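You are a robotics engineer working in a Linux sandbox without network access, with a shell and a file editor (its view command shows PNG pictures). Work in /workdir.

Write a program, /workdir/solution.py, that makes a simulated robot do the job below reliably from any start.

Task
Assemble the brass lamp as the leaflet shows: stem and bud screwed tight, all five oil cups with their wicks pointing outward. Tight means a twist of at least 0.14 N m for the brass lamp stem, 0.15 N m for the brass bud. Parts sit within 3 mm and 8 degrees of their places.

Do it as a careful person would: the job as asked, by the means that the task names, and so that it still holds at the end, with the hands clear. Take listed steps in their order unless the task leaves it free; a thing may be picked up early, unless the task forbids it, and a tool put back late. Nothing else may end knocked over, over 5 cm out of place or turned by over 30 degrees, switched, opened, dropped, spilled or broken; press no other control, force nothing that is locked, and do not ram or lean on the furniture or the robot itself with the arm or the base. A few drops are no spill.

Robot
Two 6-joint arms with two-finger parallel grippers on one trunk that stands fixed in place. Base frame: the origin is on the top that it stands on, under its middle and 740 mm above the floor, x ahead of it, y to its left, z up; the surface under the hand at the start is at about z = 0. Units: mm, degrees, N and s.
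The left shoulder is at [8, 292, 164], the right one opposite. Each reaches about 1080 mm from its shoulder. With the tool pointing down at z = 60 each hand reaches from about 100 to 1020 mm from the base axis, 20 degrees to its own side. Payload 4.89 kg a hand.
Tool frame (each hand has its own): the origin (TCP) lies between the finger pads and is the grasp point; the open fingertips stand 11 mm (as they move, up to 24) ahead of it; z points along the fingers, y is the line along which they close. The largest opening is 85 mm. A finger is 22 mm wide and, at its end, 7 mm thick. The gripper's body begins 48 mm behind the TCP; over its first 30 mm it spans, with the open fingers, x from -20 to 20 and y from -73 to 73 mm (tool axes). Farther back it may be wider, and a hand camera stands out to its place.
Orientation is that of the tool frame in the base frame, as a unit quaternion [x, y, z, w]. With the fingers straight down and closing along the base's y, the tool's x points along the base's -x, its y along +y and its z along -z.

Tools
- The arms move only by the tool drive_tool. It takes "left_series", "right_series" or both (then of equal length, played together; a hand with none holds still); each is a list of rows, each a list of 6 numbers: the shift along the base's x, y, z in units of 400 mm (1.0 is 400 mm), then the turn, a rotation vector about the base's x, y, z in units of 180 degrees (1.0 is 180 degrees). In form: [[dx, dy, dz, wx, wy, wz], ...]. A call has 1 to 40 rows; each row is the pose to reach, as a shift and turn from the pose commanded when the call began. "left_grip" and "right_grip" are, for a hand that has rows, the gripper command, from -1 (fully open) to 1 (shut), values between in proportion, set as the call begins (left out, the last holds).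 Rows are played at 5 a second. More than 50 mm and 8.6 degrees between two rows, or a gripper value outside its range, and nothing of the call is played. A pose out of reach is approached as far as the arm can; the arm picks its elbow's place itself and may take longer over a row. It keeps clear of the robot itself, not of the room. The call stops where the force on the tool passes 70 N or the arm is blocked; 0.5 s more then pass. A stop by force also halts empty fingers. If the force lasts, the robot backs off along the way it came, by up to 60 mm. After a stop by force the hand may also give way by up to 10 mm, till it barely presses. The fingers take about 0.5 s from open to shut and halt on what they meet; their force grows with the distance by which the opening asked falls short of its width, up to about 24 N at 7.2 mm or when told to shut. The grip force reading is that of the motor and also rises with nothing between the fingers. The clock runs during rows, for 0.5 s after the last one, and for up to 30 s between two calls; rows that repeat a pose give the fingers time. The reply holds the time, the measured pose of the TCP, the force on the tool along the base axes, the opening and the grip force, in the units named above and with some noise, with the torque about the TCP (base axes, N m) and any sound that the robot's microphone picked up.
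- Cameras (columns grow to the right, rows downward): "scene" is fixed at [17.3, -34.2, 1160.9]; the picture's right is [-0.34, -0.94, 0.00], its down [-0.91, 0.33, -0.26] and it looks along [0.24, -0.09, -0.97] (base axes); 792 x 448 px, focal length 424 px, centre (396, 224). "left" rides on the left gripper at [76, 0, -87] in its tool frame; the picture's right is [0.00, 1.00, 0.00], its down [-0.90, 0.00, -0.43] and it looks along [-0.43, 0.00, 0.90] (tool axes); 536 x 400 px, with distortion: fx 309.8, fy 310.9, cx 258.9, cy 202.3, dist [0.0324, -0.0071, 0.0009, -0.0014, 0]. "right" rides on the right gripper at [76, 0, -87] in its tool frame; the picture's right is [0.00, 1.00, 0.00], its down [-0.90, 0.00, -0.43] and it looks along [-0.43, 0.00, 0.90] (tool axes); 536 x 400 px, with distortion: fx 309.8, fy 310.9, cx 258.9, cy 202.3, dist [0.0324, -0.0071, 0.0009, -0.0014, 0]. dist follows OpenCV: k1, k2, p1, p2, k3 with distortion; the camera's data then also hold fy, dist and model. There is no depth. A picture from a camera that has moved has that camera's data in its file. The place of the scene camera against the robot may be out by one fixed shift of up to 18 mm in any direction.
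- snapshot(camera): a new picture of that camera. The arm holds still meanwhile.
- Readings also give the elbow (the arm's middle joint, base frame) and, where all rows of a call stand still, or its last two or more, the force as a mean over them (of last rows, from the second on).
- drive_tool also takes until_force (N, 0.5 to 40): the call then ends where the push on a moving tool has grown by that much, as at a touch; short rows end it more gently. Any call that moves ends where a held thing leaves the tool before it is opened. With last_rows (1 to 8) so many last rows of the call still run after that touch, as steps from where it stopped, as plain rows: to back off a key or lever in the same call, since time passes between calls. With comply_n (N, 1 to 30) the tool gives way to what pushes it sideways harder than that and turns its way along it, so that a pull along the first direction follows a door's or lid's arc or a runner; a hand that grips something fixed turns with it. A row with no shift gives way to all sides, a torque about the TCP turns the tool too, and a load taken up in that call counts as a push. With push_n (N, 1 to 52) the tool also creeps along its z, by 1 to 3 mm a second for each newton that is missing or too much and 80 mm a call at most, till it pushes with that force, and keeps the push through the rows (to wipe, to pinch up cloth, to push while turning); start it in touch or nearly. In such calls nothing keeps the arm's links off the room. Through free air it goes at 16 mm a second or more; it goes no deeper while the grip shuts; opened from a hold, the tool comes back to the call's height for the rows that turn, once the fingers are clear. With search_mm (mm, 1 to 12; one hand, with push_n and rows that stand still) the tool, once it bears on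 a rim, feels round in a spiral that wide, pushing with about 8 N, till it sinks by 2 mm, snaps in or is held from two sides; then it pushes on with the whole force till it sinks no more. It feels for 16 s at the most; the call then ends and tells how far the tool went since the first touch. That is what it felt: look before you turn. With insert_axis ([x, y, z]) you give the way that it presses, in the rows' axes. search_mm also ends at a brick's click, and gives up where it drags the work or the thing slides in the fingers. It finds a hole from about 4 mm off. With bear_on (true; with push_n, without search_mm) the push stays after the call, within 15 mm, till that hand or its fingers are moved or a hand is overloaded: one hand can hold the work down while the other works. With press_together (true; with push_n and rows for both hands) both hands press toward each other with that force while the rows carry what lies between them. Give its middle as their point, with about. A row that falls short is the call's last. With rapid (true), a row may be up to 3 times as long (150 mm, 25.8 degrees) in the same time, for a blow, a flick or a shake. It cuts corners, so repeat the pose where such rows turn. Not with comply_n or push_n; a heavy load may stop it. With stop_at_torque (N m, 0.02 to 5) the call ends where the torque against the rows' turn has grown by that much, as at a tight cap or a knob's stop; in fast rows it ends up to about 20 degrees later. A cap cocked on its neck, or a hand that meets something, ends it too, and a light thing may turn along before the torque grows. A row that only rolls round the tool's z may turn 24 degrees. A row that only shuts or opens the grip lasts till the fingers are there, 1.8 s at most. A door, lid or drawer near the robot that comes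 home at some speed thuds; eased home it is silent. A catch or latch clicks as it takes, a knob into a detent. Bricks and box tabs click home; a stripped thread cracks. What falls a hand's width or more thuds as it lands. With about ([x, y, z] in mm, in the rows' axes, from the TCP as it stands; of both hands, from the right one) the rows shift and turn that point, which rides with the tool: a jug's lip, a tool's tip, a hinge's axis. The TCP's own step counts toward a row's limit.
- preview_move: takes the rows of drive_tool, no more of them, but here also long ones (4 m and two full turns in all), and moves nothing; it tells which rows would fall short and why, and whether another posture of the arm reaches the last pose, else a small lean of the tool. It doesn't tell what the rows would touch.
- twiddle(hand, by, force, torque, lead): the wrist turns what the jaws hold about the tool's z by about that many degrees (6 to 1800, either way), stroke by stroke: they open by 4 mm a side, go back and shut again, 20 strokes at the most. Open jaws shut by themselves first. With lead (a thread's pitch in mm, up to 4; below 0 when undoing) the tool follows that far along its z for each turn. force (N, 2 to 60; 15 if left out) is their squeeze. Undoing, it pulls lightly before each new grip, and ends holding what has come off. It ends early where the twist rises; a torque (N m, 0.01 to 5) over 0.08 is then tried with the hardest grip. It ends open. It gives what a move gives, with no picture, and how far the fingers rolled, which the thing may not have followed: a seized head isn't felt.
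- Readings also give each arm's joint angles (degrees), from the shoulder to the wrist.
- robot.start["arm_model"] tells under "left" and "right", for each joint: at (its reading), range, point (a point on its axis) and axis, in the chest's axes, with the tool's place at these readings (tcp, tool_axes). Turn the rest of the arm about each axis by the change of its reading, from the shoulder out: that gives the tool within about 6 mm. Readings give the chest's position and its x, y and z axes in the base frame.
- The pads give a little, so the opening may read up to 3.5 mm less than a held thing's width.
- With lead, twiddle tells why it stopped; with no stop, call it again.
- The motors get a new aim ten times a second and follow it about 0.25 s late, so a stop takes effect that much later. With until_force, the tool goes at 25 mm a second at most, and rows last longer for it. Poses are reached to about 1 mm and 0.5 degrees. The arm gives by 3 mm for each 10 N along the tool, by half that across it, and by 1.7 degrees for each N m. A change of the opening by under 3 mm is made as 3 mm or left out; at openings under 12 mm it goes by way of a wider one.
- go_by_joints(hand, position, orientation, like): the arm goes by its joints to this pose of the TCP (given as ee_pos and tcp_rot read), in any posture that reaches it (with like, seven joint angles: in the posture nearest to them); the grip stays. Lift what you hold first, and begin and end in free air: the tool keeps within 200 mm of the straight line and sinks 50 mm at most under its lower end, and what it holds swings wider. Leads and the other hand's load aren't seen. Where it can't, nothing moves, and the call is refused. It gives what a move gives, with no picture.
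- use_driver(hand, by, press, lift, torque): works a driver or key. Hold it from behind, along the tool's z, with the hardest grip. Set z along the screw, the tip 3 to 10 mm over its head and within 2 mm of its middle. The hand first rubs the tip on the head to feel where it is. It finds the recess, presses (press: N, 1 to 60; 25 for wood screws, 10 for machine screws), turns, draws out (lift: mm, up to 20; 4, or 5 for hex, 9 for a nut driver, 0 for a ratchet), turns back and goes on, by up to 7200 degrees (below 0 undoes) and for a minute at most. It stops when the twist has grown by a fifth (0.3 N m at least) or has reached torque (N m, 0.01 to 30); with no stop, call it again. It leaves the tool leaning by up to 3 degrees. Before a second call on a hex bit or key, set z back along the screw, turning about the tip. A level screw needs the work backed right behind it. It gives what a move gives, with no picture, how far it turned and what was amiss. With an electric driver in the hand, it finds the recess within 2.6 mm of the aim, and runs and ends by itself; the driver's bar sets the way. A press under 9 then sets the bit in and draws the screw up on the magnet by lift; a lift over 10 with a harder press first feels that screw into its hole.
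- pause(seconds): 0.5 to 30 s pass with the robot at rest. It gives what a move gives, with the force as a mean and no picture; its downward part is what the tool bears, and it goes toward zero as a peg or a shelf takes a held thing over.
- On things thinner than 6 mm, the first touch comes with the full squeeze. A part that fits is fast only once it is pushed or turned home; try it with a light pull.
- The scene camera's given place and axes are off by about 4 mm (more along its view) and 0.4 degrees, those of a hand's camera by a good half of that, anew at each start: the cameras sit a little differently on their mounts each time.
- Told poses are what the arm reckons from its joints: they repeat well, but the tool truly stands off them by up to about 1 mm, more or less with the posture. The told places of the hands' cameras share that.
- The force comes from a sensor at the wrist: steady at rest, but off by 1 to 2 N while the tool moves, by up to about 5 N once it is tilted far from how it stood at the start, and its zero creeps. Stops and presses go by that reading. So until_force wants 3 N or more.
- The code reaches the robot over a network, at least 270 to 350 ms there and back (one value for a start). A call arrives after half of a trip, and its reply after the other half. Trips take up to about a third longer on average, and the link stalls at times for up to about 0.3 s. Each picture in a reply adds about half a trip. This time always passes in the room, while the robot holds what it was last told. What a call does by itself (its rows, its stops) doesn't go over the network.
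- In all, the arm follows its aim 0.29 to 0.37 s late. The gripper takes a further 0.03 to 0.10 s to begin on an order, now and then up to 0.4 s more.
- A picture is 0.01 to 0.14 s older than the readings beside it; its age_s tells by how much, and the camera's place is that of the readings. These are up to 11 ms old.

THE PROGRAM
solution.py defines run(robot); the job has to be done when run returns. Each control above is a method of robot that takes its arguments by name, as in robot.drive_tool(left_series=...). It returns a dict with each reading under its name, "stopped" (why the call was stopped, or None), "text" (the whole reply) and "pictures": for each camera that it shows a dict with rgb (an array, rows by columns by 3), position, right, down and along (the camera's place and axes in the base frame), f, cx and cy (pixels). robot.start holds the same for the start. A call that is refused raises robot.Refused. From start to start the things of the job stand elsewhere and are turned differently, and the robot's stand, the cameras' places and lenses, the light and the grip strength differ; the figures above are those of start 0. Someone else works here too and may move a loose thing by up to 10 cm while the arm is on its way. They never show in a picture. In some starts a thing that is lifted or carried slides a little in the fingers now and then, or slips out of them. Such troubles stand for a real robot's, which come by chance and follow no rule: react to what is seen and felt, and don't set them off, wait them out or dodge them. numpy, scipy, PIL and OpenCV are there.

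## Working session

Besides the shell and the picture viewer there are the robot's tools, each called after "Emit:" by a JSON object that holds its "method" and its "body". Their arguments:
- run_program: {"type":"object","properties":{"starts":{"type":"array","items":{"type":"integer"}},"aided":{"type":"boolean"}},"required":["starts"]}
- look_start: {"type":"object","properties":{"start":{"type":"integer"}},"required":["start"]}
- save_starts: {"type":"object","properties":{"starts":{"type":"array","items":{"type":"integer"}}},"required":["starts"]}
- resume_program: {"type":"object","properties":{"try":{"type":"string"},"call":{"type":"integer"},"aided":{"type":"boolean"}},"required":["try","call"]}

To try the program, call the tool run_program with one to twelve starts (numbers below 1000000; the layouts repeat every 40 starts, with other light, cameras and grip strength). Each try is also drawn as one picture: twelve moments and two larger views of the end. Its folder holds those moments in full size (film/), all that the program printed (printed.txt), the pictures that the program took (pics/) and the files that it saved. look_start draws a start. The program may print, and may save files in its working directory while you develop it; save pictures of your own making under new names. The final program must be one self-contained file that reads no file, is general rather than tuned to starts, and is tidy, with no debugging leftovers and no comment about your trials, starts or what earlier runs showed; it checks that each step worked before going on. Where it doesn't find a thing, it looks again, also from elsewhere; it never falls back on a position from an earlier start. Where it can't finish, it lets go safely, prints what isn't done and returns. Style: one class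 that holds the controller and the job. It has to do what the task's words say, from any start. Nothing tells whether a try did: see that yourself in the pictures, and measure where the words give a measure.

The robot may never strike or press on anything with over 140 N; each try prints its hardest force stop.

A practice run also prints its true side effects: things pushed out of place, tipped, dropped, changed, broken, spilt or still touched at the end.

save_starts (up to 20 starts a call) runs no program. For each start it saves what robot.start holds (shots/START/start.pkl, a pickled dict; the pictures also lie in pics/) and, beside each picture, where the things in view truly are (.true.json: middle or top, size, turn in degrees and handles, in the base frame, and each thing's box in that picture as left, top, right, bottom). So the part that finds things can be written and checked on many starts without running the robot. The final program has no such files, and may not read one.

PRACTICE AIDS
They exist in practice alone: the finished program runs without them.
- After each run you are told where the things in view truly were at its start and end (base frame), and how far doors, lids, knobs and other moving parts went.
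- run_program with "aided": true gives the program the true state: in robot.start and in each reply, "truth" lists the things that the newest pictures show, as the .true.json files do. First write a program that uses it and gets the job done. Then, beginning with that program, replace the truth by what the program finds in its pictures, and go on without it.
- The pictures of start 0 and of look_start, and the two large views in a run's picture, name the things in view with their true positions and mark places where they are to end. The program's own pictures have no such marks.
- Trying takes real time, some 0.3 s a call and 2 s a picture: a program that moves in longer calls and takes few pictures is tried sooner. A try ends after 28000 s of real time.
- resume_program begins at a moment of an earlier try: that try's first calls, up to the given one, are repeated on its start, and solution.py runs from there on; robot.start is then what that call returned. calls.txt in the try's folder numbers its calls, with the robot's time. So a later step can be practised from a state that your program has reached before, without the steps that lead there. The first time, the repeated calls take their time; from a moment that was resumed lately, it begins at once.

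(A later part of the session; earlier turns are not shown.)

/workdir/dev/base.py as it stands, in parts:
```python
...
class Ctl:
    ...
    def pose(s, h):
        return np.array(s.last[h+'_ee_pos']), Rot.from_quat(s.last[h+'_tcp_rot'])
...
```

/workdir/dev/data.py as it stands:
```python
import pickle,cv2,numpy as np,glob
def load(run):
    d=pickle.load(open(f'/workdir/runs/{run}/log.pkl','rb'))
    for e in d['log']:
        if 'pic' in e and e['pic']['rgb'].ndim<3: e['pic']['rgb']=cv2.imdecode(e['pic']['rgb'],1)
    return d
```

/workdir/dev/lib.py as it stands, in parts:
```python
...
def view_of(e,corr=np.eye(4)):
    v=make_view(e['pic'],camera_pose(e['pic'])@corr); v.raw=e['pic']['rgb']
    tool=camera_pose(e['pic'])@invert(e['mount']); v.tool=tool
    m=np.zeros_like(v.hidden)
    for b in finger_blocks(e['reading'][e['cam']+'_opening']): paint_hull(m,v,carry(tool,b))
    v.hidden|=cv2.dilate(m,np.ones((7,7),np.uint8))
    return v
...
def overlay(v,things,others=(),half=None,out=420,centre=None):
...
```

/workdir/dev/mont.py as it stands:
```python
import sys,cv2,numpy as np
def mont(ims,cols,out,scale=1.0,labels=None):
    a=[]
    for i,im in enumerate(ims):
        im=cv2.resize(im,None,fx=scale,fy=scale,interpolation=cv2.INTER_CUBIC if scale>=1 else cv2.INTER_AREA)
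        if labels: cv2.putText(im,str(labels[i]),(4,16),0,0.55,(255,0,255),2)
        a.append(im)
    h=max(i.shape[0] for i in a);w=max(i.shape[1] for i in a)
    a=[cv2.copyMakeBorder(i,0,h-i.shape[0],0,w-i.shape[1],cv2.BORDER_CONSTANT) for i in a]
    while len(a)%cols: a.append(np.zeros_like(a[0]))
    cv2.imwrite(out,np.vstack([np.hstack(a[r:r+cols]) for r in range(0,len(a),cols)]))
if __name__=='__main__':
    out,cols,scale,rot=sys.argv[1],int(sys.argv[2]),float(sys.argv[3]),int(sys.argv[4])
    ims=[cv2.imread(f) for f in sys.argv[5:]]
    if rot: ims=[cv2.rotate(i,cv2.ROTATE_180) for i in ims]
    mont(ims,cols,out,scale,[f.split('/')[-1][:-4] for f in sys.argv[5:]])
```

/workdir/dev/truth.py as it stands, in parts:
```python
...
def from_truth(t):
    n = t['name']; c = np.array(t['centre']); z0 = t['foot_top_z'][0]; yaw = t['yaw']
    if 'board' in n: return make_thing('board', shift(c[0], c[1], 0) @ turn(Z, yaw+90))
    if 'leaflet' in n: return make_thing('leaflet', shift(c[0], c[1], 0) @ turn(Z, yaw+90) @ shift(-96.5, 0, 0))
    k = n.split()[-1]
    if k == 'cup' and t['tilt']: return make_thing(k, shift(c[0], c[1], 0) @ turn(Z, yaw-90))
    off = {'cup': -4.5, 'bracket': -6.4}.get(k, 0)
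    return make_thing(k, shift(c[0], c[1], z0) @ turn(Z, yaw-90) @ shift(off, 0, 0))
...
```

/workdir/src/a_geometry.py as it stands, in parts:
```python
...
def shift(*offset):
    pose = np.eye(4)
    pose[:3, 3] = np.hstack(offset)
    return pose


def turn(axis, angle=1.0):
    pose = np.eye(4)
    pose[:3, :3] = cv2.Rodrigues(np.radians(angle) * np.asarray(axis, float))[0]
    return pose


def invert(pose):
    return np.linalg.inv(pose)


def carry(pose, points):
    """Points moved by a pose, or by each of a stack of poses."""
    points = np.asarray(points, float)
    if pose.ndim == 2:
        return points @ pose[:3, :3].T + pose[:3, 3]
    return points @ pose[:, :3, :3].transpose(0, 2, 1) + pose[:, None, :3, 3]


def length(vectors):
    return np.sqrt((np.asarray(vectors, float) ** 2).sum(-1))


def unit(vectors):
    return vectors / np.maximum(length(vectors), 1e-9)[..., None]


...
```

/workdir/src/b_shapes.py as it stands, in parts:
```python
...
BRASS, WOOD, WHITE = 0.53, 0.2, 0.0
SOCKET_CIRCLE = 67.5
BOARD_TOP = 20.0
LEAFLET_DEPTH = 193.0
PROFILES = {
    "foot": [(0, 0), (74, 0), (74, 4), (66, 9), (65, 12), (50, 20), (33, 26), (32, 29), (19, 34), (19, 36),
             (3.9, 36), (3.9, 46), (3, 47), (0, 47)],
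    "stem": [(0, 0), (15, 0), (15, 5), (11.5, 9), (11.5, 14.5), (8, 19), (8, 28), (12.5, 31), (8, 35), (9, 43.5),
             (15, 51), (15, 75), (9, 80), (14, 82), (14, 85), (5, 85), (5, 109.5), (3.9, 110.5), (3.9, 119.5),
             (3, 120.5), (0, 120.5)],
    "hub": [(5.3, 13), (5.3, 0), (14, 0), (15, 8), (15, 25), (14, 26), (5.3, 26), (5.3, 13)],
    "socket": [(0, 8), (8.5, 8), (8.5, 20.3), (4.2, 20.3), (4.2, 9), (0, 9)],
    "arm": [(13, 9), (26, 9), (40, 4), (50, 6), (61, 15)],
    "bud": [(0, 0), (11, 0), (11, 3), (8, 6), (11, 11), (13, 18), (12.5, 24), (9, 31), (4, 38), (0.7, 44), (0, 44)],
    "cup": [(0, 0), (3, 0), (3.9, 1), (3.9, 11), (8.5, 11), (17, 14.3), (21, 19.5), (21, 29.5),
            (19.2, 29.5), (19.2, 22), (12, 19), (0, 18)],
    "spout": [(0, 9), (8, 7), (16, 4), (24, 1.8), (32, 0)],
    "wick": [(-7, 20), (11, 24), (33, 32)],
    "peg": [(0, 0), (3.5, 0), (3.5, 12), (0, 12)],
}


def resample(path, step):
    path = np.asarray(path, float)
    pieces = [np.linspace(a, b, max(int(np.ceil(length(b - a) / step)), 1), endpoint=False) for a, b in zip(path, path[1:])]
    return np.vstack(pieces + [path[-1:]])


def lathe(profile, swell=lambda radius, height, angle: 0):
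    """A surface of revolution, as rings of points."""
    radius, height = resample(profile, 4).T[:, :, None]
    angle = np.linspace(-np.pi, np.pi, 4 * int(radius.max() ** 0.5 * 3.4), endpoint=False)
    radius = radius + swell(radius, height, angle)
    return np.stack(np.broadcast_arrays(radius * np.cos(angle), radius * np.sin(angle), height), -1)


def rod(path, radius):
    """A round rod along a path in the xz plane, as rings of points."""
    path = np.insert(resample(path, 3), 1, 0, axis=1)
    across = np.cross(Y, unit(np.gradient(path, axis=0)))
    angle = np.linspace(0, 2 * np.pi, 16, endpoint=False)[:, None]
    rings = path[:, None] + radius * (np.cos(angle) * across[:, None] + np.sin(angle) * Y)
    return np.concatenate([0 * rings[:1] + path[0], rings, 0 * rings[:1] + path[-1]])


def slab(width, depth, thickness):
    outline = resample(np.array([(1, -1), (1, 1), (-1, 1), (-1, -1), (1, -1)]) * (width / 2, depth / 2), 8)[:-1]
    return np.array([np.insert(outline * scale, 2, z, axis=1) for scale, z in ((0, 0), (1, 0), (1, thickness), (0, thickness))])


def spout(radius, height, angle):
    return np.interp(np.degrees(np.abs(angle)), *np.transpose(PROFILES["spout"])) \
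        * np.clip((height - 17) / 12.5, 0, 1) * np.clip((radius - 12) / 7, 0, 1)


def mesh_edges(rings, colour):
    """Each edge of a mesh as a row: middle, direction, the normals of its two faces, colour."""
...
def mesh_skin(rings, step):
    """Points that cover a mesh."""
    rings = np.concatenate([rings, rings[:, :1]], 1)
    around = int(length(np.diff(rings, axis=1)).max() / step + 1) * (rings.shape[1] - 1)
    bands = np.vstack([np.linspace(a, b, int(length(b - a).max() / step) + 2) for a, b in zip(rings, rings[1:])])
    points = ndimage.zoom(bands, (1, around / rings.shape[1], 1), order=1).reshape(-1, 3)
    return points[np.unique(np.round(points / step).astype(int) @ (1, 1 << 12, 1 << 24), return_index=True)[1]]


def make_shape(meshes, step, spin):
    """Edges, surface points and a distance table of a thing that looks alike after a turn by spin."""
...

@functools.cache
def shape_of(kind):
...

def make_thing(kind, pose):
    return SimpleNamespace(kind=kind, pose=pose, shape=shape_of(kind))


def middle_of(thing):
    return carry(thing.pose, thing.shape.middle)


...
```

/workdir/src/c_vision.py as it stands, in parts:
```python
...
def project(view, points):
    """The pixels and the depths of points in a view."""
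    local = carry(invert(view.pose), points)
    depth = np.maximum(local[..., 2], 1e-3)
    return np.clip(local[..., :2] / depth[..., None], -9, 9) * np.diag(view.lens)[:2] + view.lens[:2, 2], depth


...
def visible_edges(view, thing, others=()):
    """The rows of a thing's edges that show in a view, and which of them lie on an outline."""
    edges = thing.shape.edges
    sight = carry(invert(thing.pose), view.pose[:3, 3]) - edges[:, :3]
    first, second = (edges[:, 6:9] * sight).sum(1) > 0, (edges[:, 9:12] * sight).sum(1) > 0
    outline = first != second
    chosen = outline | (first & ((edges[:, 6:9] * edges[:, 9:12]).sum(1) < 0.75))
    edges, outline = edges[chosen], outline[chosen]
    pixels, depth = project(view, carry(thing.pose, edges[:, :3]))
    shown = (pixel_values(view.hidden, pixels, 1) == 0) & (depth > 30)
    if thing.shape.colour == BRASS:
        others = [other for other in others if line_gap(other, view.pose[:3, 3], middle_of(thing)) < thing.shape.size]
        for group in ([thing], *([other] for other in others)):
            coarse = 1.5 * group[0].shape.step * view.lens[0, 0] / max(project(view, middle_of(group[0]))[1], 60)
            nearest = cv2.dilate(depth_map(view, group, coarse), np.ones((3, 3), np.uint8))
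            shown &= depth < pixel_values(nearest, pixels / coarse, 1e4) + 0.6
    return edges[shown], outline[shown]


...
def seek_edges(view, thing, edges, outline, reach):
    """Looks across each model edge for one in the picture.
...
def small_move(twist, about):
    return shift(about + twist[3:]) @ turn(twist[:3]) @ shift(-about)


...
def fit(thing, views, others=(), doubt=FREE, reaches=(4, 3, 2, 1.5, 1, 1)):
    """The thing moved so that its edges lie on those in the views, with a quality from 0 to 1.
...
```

View /workdir/pics/m1.png

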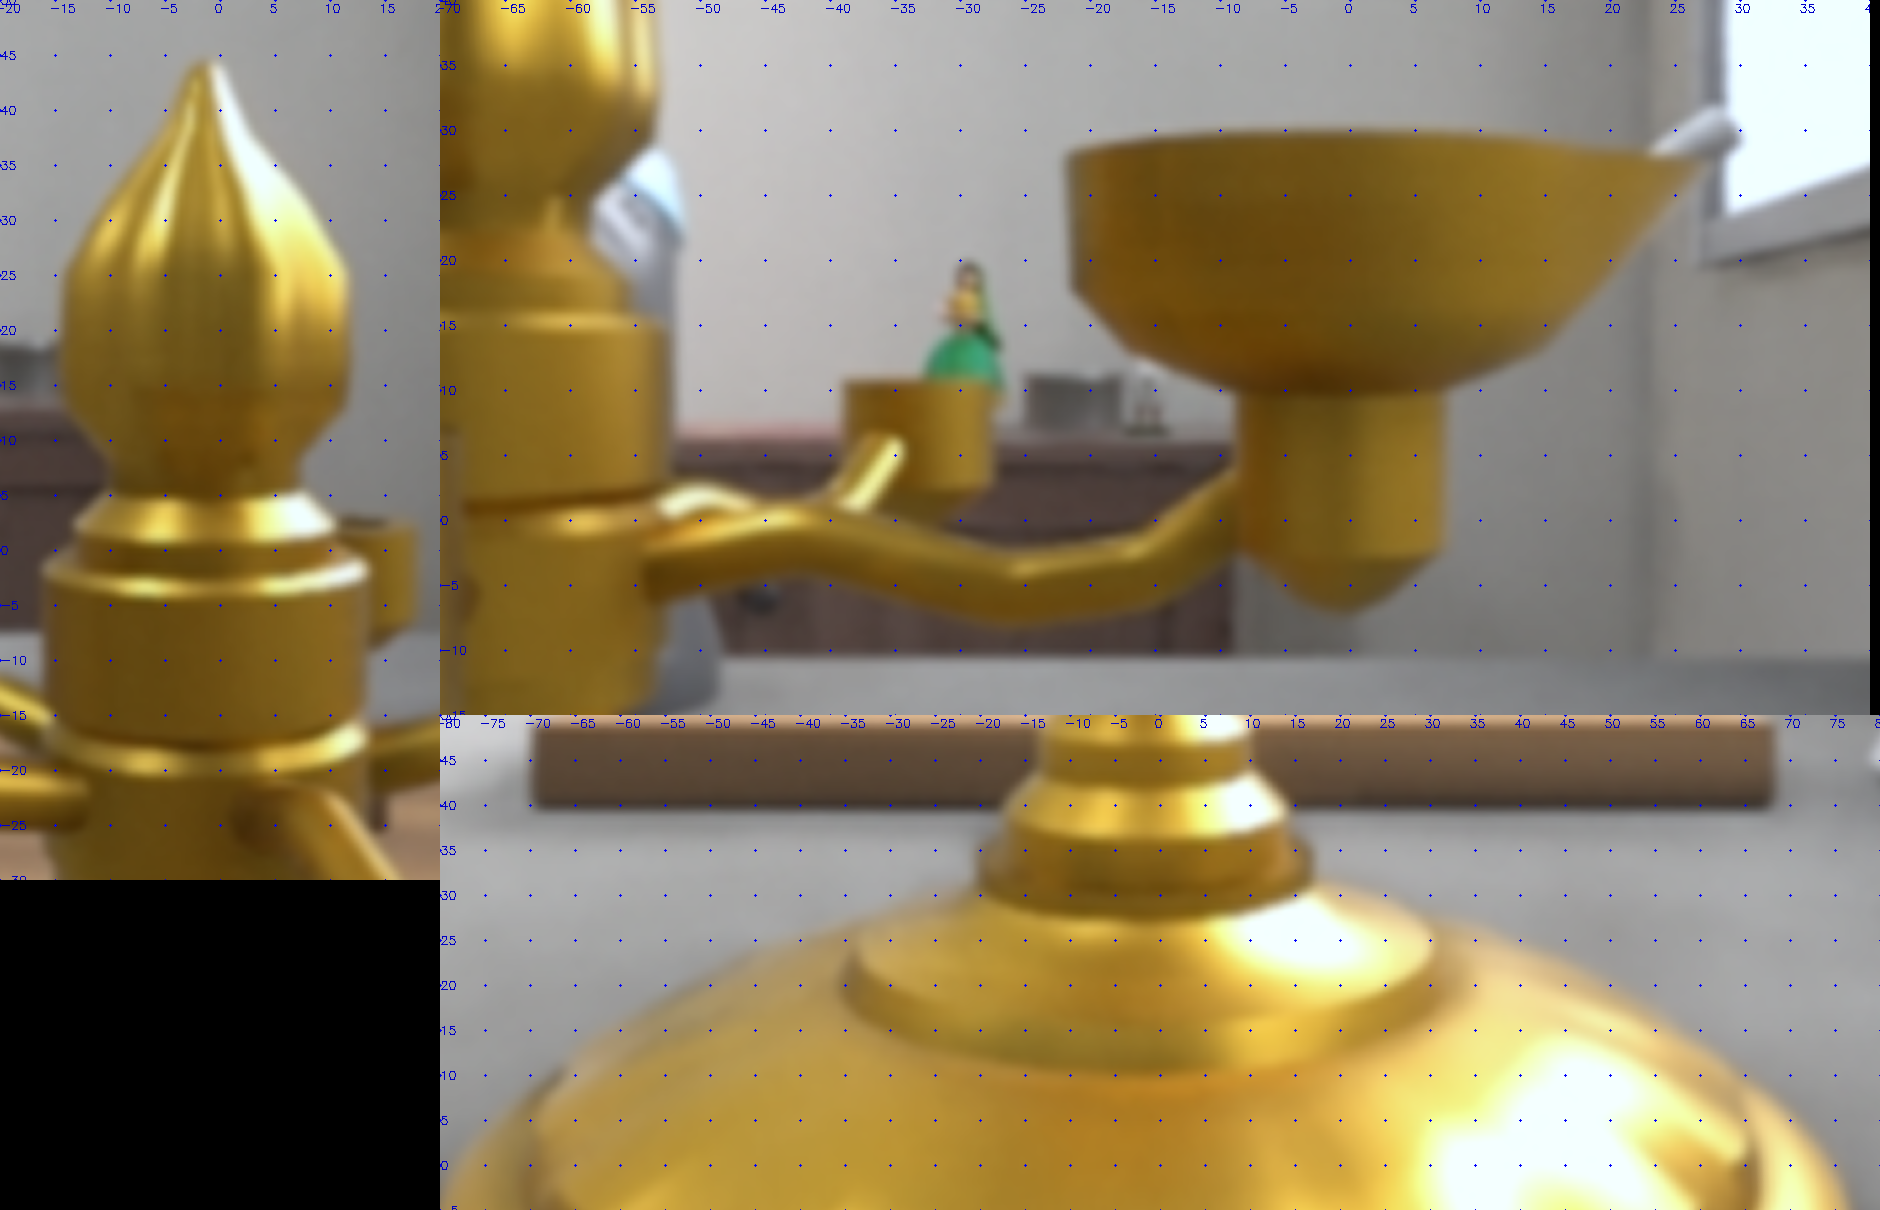

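View /workdir/pics/m2.png

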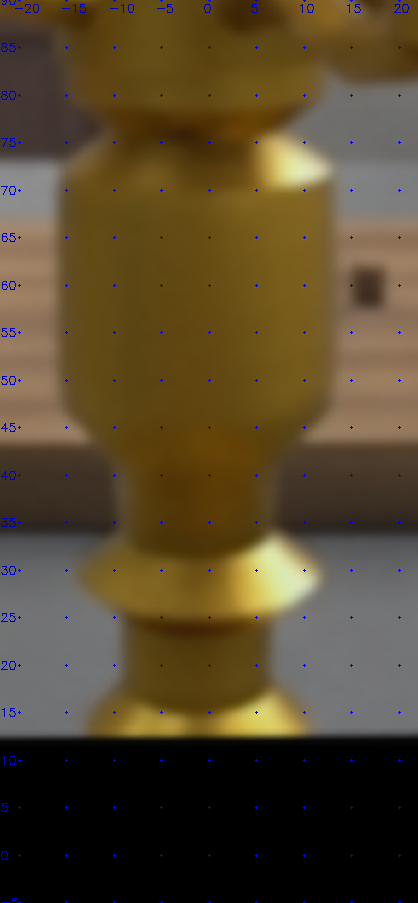

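```bash
cd /workdir && python3 - <<'E'
import re
s=open('src/b_shapes.py').read()
a=s.index('PROFILES = {'); b=s.index('def resample')
s=s[:a]+'''PROFILES = {
    "foot": [(0, 0), (74, 0), (74, 4), (71.5, 7), (66, 8.5), (65, 11.5), (50, 19), (33.5, 22.5), (32, 27), (18.5, 32), (18.5, 36),
             (3.9, 36), (3.9, 46), (3, 47), (0, 47)],
    "stem": [(0, 0), (15, 0), (15, 4), (11.5, 8), (11.5, 14), (7.8, 19), (7.8, 26.5), (12.6, 30.7), (8, 35), (9, 42.5),
             (14.6, 48.5), (14.6, 73.5), (10, 78), (14, 82), (14, 85), (5, 85), (5, 109.5), (3.9, 110.5), (3.9, 119.5),
             (3, 120.5), (0, 120.5)],
    "hub": [(5.3, 13), (5.3, 0), (13.5, 0), (14.8, 3), (14.8, 10), (13.8, 11), (14.8, 12), (14.8, 25), (13.8, 26), (5.3, 26), (5.3, 13)],
    "socket": [(0, 3), (2, 3.2), (8.1, 7.5), (8.1, 20.3), (4.2, 20.3), (4.2, 9), (0, 9)],
    "arm": [(13, 6.4), (26, 8.5), (42, 4.8), (52, 6), (61, 12.5)],
    "bud": [(0, 0), (11.3, 0), (11.3, 3.5), (8.5, 6.5), (9, 9), (12.8, 15), (12.9, 26), (8, 34.5), (3.5, 40), (1, 45.5), (0, 45.5)],
    "cup": [(0, 0), (3, 0), (3.9, 1), (3.9, 11), (8.2, 11), (16.2, 14.5), (20.6, 19), (21, 29.2),
            (19.2, 29.2), (18.8, 20), (12, 16), (0, 15)],
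    "spout": [(0, 9), (8, 7), (16, 4), (24, 1.8), (32, 0)],
    "wick": [(-7, 17), (11, 22), (32, 31)],
    "peg": [(0, 0), (3.5, 0), (3.5, 12), (0, 12)],
}
RADII = {"arm": 2.7, "wick": 1.55}


'''+s[b:]
s=s.replace("np.clip((height - 17) / 12.5, 0, 1) * np.clip((radius - 12) / 7, 0, 1)","np.clip((height - 19) / 10.2, 0, 1) * np.clip((radius - 12) / 6, 0, 1)")
s=s.replace('''    points = ndimage.zoom(bands, (1, around / rings.shape[1], 1), order=1).reshape(-1, 3)
    return points[np.unique(np.round(points / step).astype(int) @ (1, 1 << 12, 1 << 24), return_index=True)[1]]
''','''    return ndimage.zoom(bands, (1, around / rings.shape[1], 1), order=1).reshape(-1, 3)
''')
a=s.index('@functools.cache'); b=s.index('def make_thing')
s=s[:a]+'''def meshes_of(kind):
    if kind == "cup":
        return [(lathe(PROFILES["cup"], spout), BRASS), (rod(PROFILES["wick"], RADII["wick"]), WHITE)]
    if kind == "bracket":
        arm = [rod(PROFILES["arm"], RADII["arm"]), lathe(PROFILES["socket"]) + SOCKET_CIRCLE * X]
        return [(lathe(PROFILES["hub"]), BRASS)] + [(carry(turn(Z, 72 * k), rings), BRASS) for k in range(5) for rings in arm]
    if kind == "board":
        return [(slab(280, 240, BOARD_TOP), WOOD)]
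    if kind == "leaflet":
        return [(carry(turn(Y, -54) @ shift(163, 0, -1), slab(326, 420, 1)), WHITE)]
    return [(lathe(PROFILES[kind]), WOOD if kind == "peg" else BRASS)]


@functools.cache
def shape_of(kind):
    step = {"foot": 1.0, "bracket": 0.7, "board": 1.5, "leaflet": 3.0}.get(kind, 0.6)
    return make_shape(meshes_of(kind), step, {"cup": 360, "bracket": 72}.get(kind, 0))


'''+s[b:]
open('src/b_shapes.py','w').write(s)
s=open('src/c_vision.py').read()
s=s.replace("coarse = 1.5 * group[0].shape.step * view.lens[0, 0] / max(project(view, middle_of(group[0]))[1], 60)",
"coarse = 1.3 * group[0].shape.step * view.lens[0, 0] / max(project(view, carry(group[0].pose, group[0].shape.points))[1].min(), 60)")
open('src/c_vision.py','w').write(s)
E
cat > dev/bundle.py <<'E'
exec(open('/workdir/dev/lib.py').read())
import copy
rng=np.random.default_rng(0)
for k in PROFILES: PROFILES[k]=np.array(PROFILES[k],float)
G=globals()
# parameters: (name,[(row,col)...]) tied entries
PAR=[]
KIND={'foot':'foot','stem':'stem','hub':'bracket','socket':'bracket','arm':'bracket','bud':'bud','cup':'cup','spout':'cup','wick':'cup'}
for n in KIND:
    P=PROFILES[n]
    for col in (0,1):
        if n=='spout' and col==0: continue
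        i=0
        while i<len(P):
            j=i
            while j+1<len(P) and P[j+1,col]==P[i,col]: j+=1
            if P[i,col]!=0 and not (n=='hub' and (i==0 or j==len(P)-1)):
                PAR.append((n,list(range(i,j+1)),col)); P[i:j+1,col]+=rng.uniform(0.001,0.01)
            i=j+1
PAR+=[('R','arm',0),('R','wick',0),('S',0,0)]
def bump(p,d):
    if p[0]=='R': RADII[p[1]]+=d
    elif p[0]=='S': G['SOCKET_CIRCLE']+=d
    else: PROFILES[p[0]][p[1],p[2]]+=d
def kind_of(p): return {'R':{'arm':'bracket','wick':'cup'}.get(p[1] if p[0]=='R' else ''),'S':'bracket'}.get(p[0]) or KIND[p[0]]
def mids(kind): return np.vstack([mesh_edges(r,c) for r,c in meshes_of(kind)])[:,:3]
obs=[];objs=[];cams={};views=[]
for run in sys.argv[1:]:
    for e in load(run)['log']:
        tag=e['tag']
        if e['cam']=='scene' or not(tag in('foot','stem','bracket','bud','cup','side') or tag[:4] in('lamp','pre-')): continue
        v=view_of(e); v.cam=cams.setdefault((run[4:],e['cam']),len(cams)); v.base=v.pose.copy(); v.k=len(views); v.sh=np.zeros(3); n0=len(obs)
        all_=[]
        for t in e['truth']:
            if 'brass' not in t['name'] or 'leaflet' in t['name'] or t['tilt']: continue
            key=(run[4:],t['name'],tuple(t['centre']),t['yaw'])
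            o=[o for o in objs if o.key==key]
            if not o:
                th=from_truth(t); th.key=key; th.k=len(objs); th.x=np.zeros(6); th.p0=th.pose.copy(); objs.append(th); o=[th]
            all_.append(o[0])
        for o in all_:
            px,d=project(v,middle_of(o))
            if d<(330 if o.kind=='foot' else 250) and 60<px[0]<470 and 40<px[1]<330: obs.append((v,o,[x for x in all_ if x is not o]))
        if len(obs)>n0: views.append(v)
print(len(PAR),len(cams),len(objs),len(views),len(obs))
nP=len(PAR); oC=nP; oO=oC+6*len(cams); oV=oO+6*len(objs); N=oV+3*len(views)
sig=np.hstack([[0.6]*nP,[0.25,0.25,0.25,2,2,2]*len(cams),[0.2,0.2,0.6,0.35,0.35,0.2]*len(objs),[0.5]*3*len(views)])
x=np.zeros(N); P0=copy.deepcopy(PROFILES)
for it,reach in enumerate((4,4,3,3,2,2,1.5,1.5,1,1,1,1)):
    shape_of.cache_clear(); D={}
    for kind in ('foot','stem','bracket','bud','cup'):
        s=shape_of(kind); m0=s.edges[:,:3].copy(); s.edges=np.c_[s.edges,np.arange(len(m0))]; D[kind]=[]
        for i,p in enumerate(PAR):
            if kind_of(p)==kind:
                bump(p,1e-5); m=mids(kind); bump(p,-1e-5)
                if m.shape==m0.shape and it>=3: D[kind].append((i,(m-m0)/1e-5))
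    for o in objs: o.shape=shape_of(o.kind); o.pose=small_move(x[oO+6*o.k:oO+6*o.k+6],carry(o.p0,o.shape.middle))@o.p0
    for v in views: v.pose=shift(x[oV+3*v.k:oV+3*v.k+3])@v.base@small_move(x[oC+6*v.cam:oC+6*v.cam+6],np.zeros(3))
    A=np.diag(sig**-2.); b=-x/sig**2; Q={}
    for v,o,oth in obs:
        E,ol=visible_edges(v,o,oth)
        if len(E)<10: continue
        f=seek_edges(v,o,E,ol,reach); idx=E[:,13].astype(int)
        loc=f.across@o.pose[:3,:3]; ca=f.across@v.pose[:3,:3]; cp=carry(invert(v.pose),f.points)
        J=np.c_[np.radians(np.cross(f.points-middle_of(o),f.across)),f.across,-f.across,-np.radians(np.cross(cp,ca)),-ca]
        cols=[*range(oO+6*o.k,oO+6*o.k+6),*range(oV+3*v.k,oV+3*v.k+3),*range(oC+6*v.cam,oC+6*v.cam+6)]
        if D[o.kind]:
            J=np.c_[J,np.stack([(d[idx]*loc).sum(1) for i,d in D[o.kind]],1)]; cols+=[i for i,d in D[o.kind]]
        w=f.lengths*f.clear/(1+(f.offset/np.maximum(reach/2.5,f.pixel/2))**2)**2/reach**2
        A[np.ix_(cols,cols)]+=J.T@(J*w[:,None]); b[cols]+=J.T@(w*f.offset)
        Q.setdefault(o.kind,[]).append((f.lengths*f.clear*np.exp(-(f.offset/np.maximum(.8,f.pixel))**2)).sum()/f.lengths.sum())
    st=np.linalg.solve(A,b); x+=st
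    for p,d in zip(PAR,st): bump(p,d)
    print(it,{k:round(float(np.mean(q)),3) for k,q in Q.items()},flush=True)
for n in KIND: print('    "%s": [%s],'%(n,', '.join('(%g, %g)'%tuple(np.round(p,1)) for p in PROFILES[n])))
print(RADII,SOCKET_CIRCLE)
for k,i in cams.items(): print(k,x[oC+6*i:oC+6*i+6])
print('view shift rms',x[oV:].reshape(-1,3).std(0),'obj',x[oO:oV].reshape(-1,6).std(0),x[oO:oV].reshape(-1,6).mean(0))
pickle.dump({k:small_move(x[oC+6*i:oC+6*i+6],np.zeros(3)) for k,i in cams.items()},open('/workdir/dev/cams.pkl','wb'))
ims=[]
for kind in('foot','stem','bracket','bud','cup'):
    c=[o for o in obs if o[1].kind==kind]
    for i in rng.choice(len(c),4,replace=False): ims.append(overlay(c[i][0],[c[i][1]],c[i][2],out=390))
mont(ims,5,'/workdir/pics/m1.png')
E
time python3 dev/bundle.py 012_start2 012_start8 012_start17 012_start10 013_start9 013_start28 014_start28
```

```text
125 11 61 101 182
0 {'foot': 0.204, 'cup': 0.264, 'bracket': 0.152, 'stem': 0.127, 'bud': 0.142}
1 {'foot': 0.258, 'cup': 0.333, 'bracket': 0.183, 'stem': 0.155, 'bud': 0.207}
2 {'foot': 0.328, 'cup': 0.408, 'bracket': 0.234, 'stem': 0.196, 'bud': 0.261}
3 {'foot': 0.367, 'cup': 0.453, 'bracket': 0.272, 'stem': 0.224, 'bud': 0.29}
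4 {'foot': 0.415, 'cup': 0.52, 'bracket': 0.324, 'stem': 0.269, 'bud': 0.336}
5 {'foot': 0.441, 'cup': 0.541, 'bracket': 0.36, 'stem': 0.303, 'bud': 0.356}
6 {'foot': 0.46, 'cup': 0.558, 'bracket': 0.391, 'stem': 0.337, 'bud': 0.379}
7 {'foot': 0.471, 'cup': 0.567, 'bracket': 0.408, 'stem': 0.361, 'bud': 0.39}
8 {'foot': 0.479, 'cup': 0.575, 'bracket': 0.419, 'stem': 0.377, 'bud': 0.397}
9 {'foot': 0.482, 'cup': 0.576, 'bracket': 0.421, 'stem': 0.386, 'bud': 0.398}
10 {'foot': 0.484, 'cup': 0.579, 'bracket': 0.422, 'stem': 0.389, 'bud': 0.398}
11 {'foot': 0.485, 'cup': 0.579, 'bracket': 0.423, 'stem': 0.391, 'bud': 0.399}
    "foot": [(0, 0), (73.9, 0), (73.9, 4.8), (71.5, 7), (66, 8.5), (65.9, 8.8), (50.2, 19.5), (34, 22.9), (32, 26.9), (19, 32.2), (19, 36.3), (4, 36.3), (4, 46.1), (3, 47), (0, 47)],
    "stem": [(0, 0), (16, 0), (16, 4.9), (12, 8.9), (12, 13.9), (7.9, 18.9), (7.9, 26.4), (13, 30.3), (7.9, 34.7), (9.1, 42.5), (14.7, 49.3), (14.7, 73.5), (9.6, 77.9), (14, 81.5), (14, 85.2), (4.9, 85.2), (4.9, 109.6), (4, 110.4), (4, 119.2), (3, 120.8), (0, 120.8)],
    "hub": [(5.3, 13), (5.3, 0), (14.8, 0), (15, 3), (15, 10.1), (14.3, 11.9), (14.7, 12.2), (14.7, 24.4), (14.1, 26.1), (5.3, 26.1), (5.3, 13)],
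    "socket": [(0, 3), (2.5, 3.3), (8.4, 8.3), (8.4, 20.1), (4.2, 20.1), (4.2, 9), (0, 9)],
    "arm": [(13, 6.2), (26, 8.8), (42, 4.6), (52.6, 5.8), (61.3, 12.1)],
    "bud": [(0, 0), (11.9, 0), (11.9, 3.2), (8.8, 6.3), (8.9, 9.1), (13.2, 14.9), (13, 25.8), (8.3, 34.5), (3.7, 40), (1.2, 45.6), (0, 45.6)],
    "cup": [(0, 0), (2.9, 0), (3.8, 1.1), (3.8, 11.2), (8.1, 11.2), (16.2, 14.5), (20.2, 18.9), (21.1, 29.1), (19.4, 29.1), (18.4, 20.3), (12, 16), (0, 15)],
    "spout": [(0, 9), (8, 6.8), (16, 4.2), (24, 1.4), (32, 0)],
    "wick": [(-7.1, 17.2), (11.6, 20.9), (31.2, 32.1)],
{'arm': np.float64(2.765014307120995), 'wick': np.float64(1.6873565100403438)} 68.01578369475395
('start2', 'left') [ 0.15 -0.17  0.25  0.09 -1.78 -1.35]
('start2', 'right') [ 0.4  -0.05  0.17  0.94 -0.06  1.35]
('start8', 'left') [-0.23  0.04 -0.12 -0.59  0.92 -3.72]
('start8', 'right') [ 0.15  0.12  0.03  1.09 -1.1   0.91]
('start17', 'left') [ 0.06 -0.01  0.32 -2.91 -0.05  0.65]
('start17', 'right') [-0.07 -0.04  0.14 -1.67  0.75  3.27]
('start10', 'left') [-0.06  0.06  0.05 -1.23  1.52 -2.5 ]
('start9', 'left') [ 0.04 -0.32 -0.37  2.55  0.65 -0.47]
('start9', 'right') [-0.14  0.11  0.08  0.71 -1.21  2.64]
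('start28', 'left') [-0.15  0.2   0.09  1.72 -2.44 -0.77]
('start28', 'right') [-0.24 -0.15  0.07 -0.75  1.3  -2.82]
view shift rms [0.43 0.4  0.16] obj [0.03 0.04 0.16 0.25 0.19 0.04] [-0.    0.01 -0.    0.03 -0.01  0.  ]
real	1m39.554s
user	2m0.241s
sys	0m4.067s
```

View /workdir/pics/m1.png

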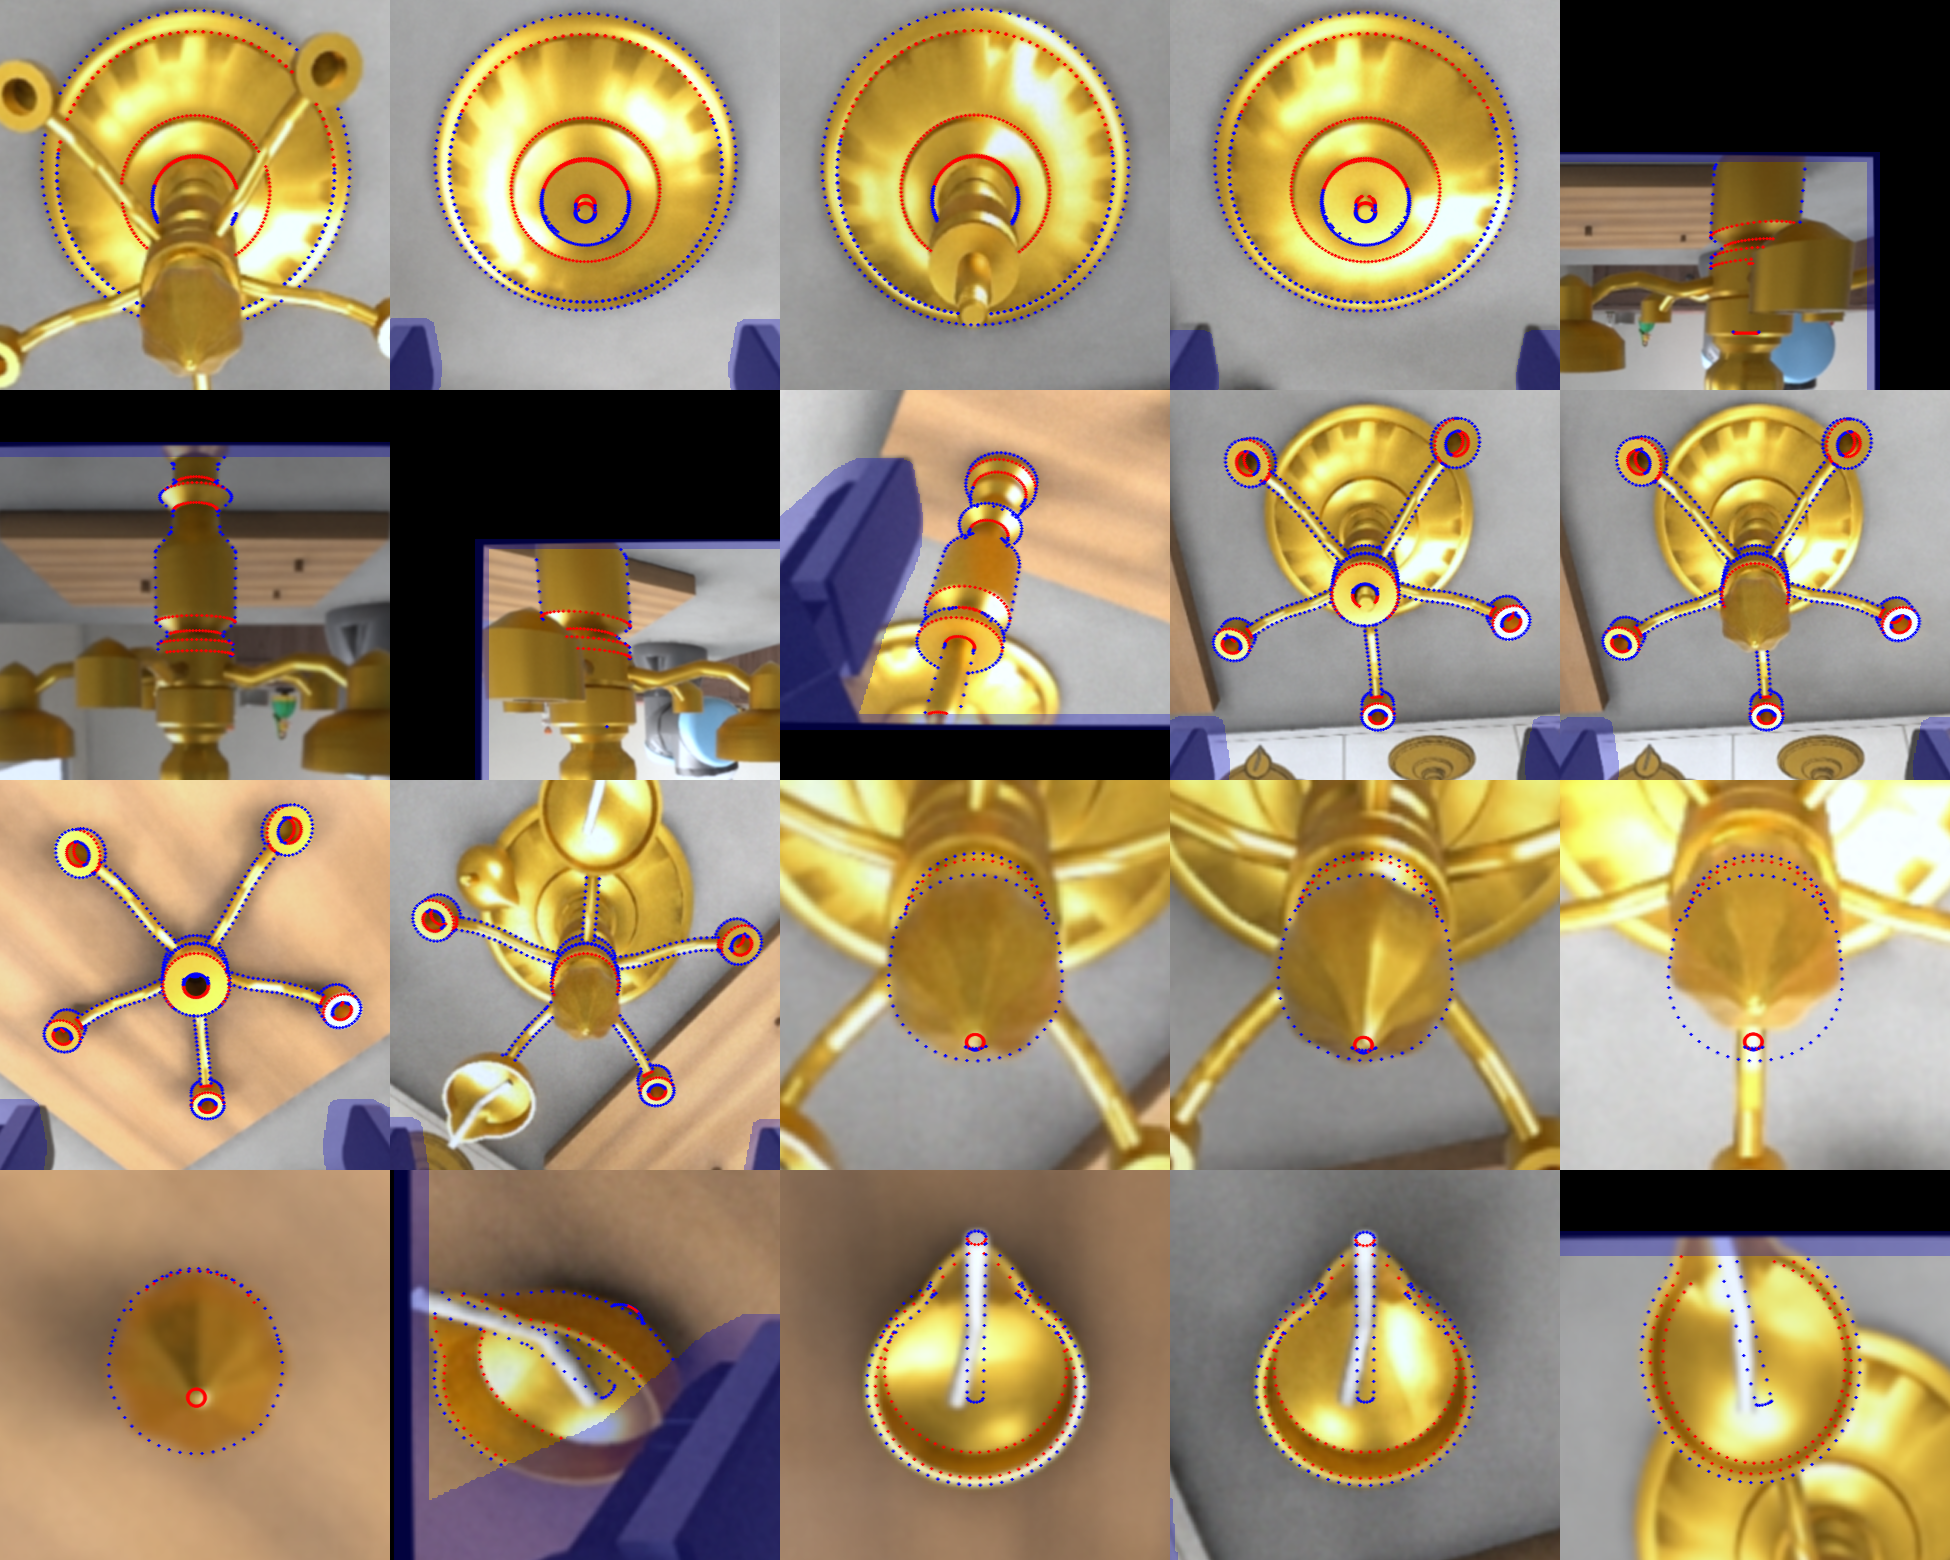

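```bash
cd /workdir && python3 - <<'E'
s=open('src/b_shapes.py').read()
a=s.index('PROFILES = {'); b=s.index('def resample')
s=s[:a]+'''PROFILES = {
    "foot": [(0, 0), (74, 0), (74, 4.6), (71.5, 7), (66.8, 7), (66, 9), (50, 19.3), (34, 23), (32, 27), (19, 32.2), (19, 36),
             (4, 36), (4, 46), (3, 47), (0, 47)],
    "stem": [(0, 0), (16, 0), (16, 5), (12, 9), (12, 14), (8, 19), (8, 26.4), (13, 30.3), (8, 34.7), (9, 42.5), (14.7, 49.3),
             (14.7, 73.5), (9.6, 78), (14, 81.5), (14, 85), (5, 85), (5, 109.6), (4, 110.4), (4, 119.4), (3, 120.8), (0, 120.8)],
    "hub": [(5.3, 13), (5.3, 0), (15, 0), (15, 10.1), (14.2, 11.5), (14.8, 12.4), (14.8, 24.6), (14, 26), (5.3, 26), (5.3, 13)],
    "socket": [(0, 3), (2.5, 3.3), (8.4, 8.3), (8.4, 20.1), (4.2, 20.1), (4.2, 9), (0, 9)],
    "arm": [(13, 0, 6.2), (26, 0, 8.8), (42, 0, 4.6), (52.6, 0, 5.8), (61.3, 0, 12.1)],
    "bud": [(0, 0), (12, 0), (12, 3.2), (8.8, 6.3), (8.9, 9.1), (13.2, 15), (13, 25.8), (8.3, 34.5), (3.7, 40), (1.2, 45.6),
            (0, 45.6)],
    "cup": [(0, 0), (3, 0), (3.9, 1), (3.9, 11), (8.1, 11), (16.2, 14.5), (20.2, 18.9), (21.1, 29.1), (19.4, 29.1),
            (18.4, 20.3), (12, 16), (0, 15)],
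    "spout": [(0, 9), (8, 6.8), (16, 4.2), (24, 1.4), (32, 0)],
    "wick": [(-7.5, 3.8, 17.2), (11.6, 0.1, 20.9), (31.2, 0, 32.1)],
    "peg": [(0, 0), (3.5, 0), (3.5, 12), (0, 12)],
}
RADII = {"arm": 2.75, "wick": 1.7}


'''+s[b:]
s=s.replace('SOCKET_CIRCLE = 67.5','SOCKET_CIRCLE = 68.0')
s=s.replace('''    """A round rod along a path in the xz plane, as rings of points."""
    path = np.insert(resample(path, 3), 1, 0, axis=1)
    across = np.cross(Y, unit(np.gradient(path, axis=0)))
''','''    """A round rod along a path, as rings of points."""
    path = resample(path, 3)
    across = unit(np.cross(Y, np.gradient(path, axis=0)))
''')
open('src/b_shapes.py','w').write(s)
s=open('dev/bundle.py').read()
s=s.replace("for col in (0,1):","for col in range(P.shape[1]):").replace("'(%g, %g)'%tuple(np.round(p,1))","str(tuple(np.round(p,1).tolist()))")
s=s.replace("ims=[]\nfor kind in(","""for v,o,oth in obs:
    f=fit(o,[v],oth,doubt=(.3,.3,5,10,10,.3))
    if length(f.pose[:3,3]-o.pose[:3,3])>0.9: print(v.name,o.kind,f.pose[:3,3]-o.pose[:3,3],'%.2f'%f.quality)
ims=[]\nfor kind in(""").replace("v.base=v.pose.copy();","v.base=v.pose.copy(); v.name=(run,tag);")
open('dev/bundle.py','w').write(s)
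E
time python3 dev/bundle.py 012_start2 012_start8 012_start17 012_start10 013_start9 013_start28 014_start28 | tail -n +12
```

```text
10 {'foot': 0.41, 'cup': 0.614, 'bracket': 0.412, 'stem': 0.374, 'bud': 0.392}
11 {'foot': 0.413, 'cup': 0.616, 'bracket': 0.415, 'stem': 0.377, 'bud': 0.393}
    "foot": [(0.0, 0.0), (74.1, 0.0), (74.1, 4.1), (71.7, 8.1), (66.2, 8.1), (65.6, 9.6), (50.1, 19.5), (34.1, 22.3), (31.9, 26.9), (19.1, 32.9), (19.1, 35.8), (4.0, 35.8), (4.0, 46.0), (3.1, 47.4), (0.0, 47.4)],
    "stem": [(0.0, 0.0), (16.1, 0.0), (16.1, 5.1), (12.1, 9.4), (12.1, 13.9), (7.9, 18.9), (7.9, 26.3), (13.0, 30.2), (7.9, 34.5), (9.1, 42.5), (14.7, 49.6), (14.7, 73.5), (9.3, 77.7), (14.0, 81.4), (14.0, 85.2), (4.8, 85.2), (4.8, 109.9), (4.1, 110.4), (4.1, 119.1), (3.0, 120.9), (0.0, 120.9)],
    "hub": [(5.3, 13.0), (5.3, 0.0), (15.0, 0.0), (15.0, 10.1), (14.4, 11.7), (14.8, 12.8), (14.8, 24.1), (14.1, 26.0), (5.3, 26.0), (5.3, 13.0)],
    "socket": [(0.0, 2.9), (2.8, 3.4), (8.4, 8.3), (8.4, 20.0), (4.2, 20.0), (4.2, 9.0), (0.0, 9.0)],
    "arm": [(13.0, 0.0, 6.1), (26.0, 0.0, 8.7), (42.0, 0.0, 4.5), (52.9, 0.0, 5.9), (61.3, 0.0, 12.0)],
    "bud": [(0.0, 0.0), (12.0, 0.0), (12.0, 3.1), (8.8, 6.3), (8.9, 9.1), (13.3, 14.9), (13.1, 25.6), (8.4, 34.4), (3.8, 39.9), (1.2, 45.7), (0.0, 45.7)],
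    "cup": [(0.0, 0.0), (2.9, 0.0), (3.9, 1.0), (3.9, 11.2), (8.0, 11.2), (16.2, 14.5), (19.1, 17.7), (21.1, 29.2), (19.4, 29.2), (18.4, 20.3), (12.0, 16.0), (0.0, 15.0)],
    "spout": [(0.0, 9.1), (8.0, 6.8), (16.0, 4.3), (24.0, 1.4), (32.0, 0.0)],
    "wick": [(-7.9, 3.8, 17.9), (11.2, -0.2, 20.0), (31.1, 0.0, 32.5)],
{'arm': np.float64(2.746319667031404), 'wick': np.float64(1.6320627002937587)} 68.09030901674723
('start2', 'left') [ 0.1  -0.18  0.24  0.12 -1.8  -1.28]
('start2', 'right') [ 0.39 -0.05  0.18  0.97 -0.13  1.23]
('start8', 'left') [-0.24  0.03 -0.14 -0.54  0.81 -3.83]
('start8', 'right') [ 0.17  0.1   0.04  1.14 -1.08  0.81]
('start17', 'left') [ 0.1  -0.08  0.33 -2.41  0.24  0.48]
('start17', 'right') [-0.1  -0.05  0.14 -1.64  0.55  3.17]
('start10', 'left') [-0.08  0.05  0.04 -1.17  1.24 -2.49]
('start9', 'left') [ 0.07 -0.35 -0.24  2.51  0.93 -1.45]
('start9', 'right') [-0.13 -0.    0.06  1.1  -1.17  2.34]
('start28', 'left') [-0.11 -0.06 -0.    2.56 -2.19 -0.83]
('start28', 'right') [-0.16 -0.06  0.11 -0.98  1.53 -2.96]
view shift rms [0.43 0.4  0.18] obj [0.03 0.05 0.15 0.23 0.19 0.05] [-0.    0.03  0.01  0.02 -0.01  0.  ]
('012_start2', 'foot') foot [ 2.15 -0.2  -0.12] 0.44
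('012_start17', 'foot') foot [0.98 2.31 0.11] 0.51
('012_start17', 'bracket') bracket [-0.09 -0.97  0.02] 0.16
('013_start9', 'pre-stem') bud [-1.26 -0.72 -0.  ] 0.13
('013_start9', 'lamp1') stem [-0.85  0.59 -0.01] 0.16
('013_start9', 'pre-bud') bud [-1.36  0.45 -0.  ] 0.20
('013_start9', 'lamp3') bud [-1.01  1.21 -0.  ] 0.19
('013_start9', 'lamp3') bud [-1.93 -0.02 -0.01] 0.16
('013_start28', 'lamp1') foot [ 0.49 -0.82  0.06] 0.47
('013_start28', 'lamp2') foot [ 0.6  -1.08 -0.04] 0.39
('013_start28', 'lamp3') foot [ 0.9  -1.53 -0.  ] 0.38
('013_start28', 'lamp3') bracket [ 0.74 -0.78  0.05] 0.56
('013_start28', 'lamp3') stem [ 0.8  -1.34  0.01] 0.38
('014_start28', 'side') cup [ 0.18 -1.04  0.03] 0.61
('014_start28', 'side') bud [ 0.03 -0.91  0.02] 0.68
('014_start28', 'side') stem [ 0.52 -1.15  0.06] 0.39
('014_start28', 'side') bracket [-0.18  0.95 -0.02] 0.49
real	2m10.055s
user	2m28.921s
sys	0m4.439s
```

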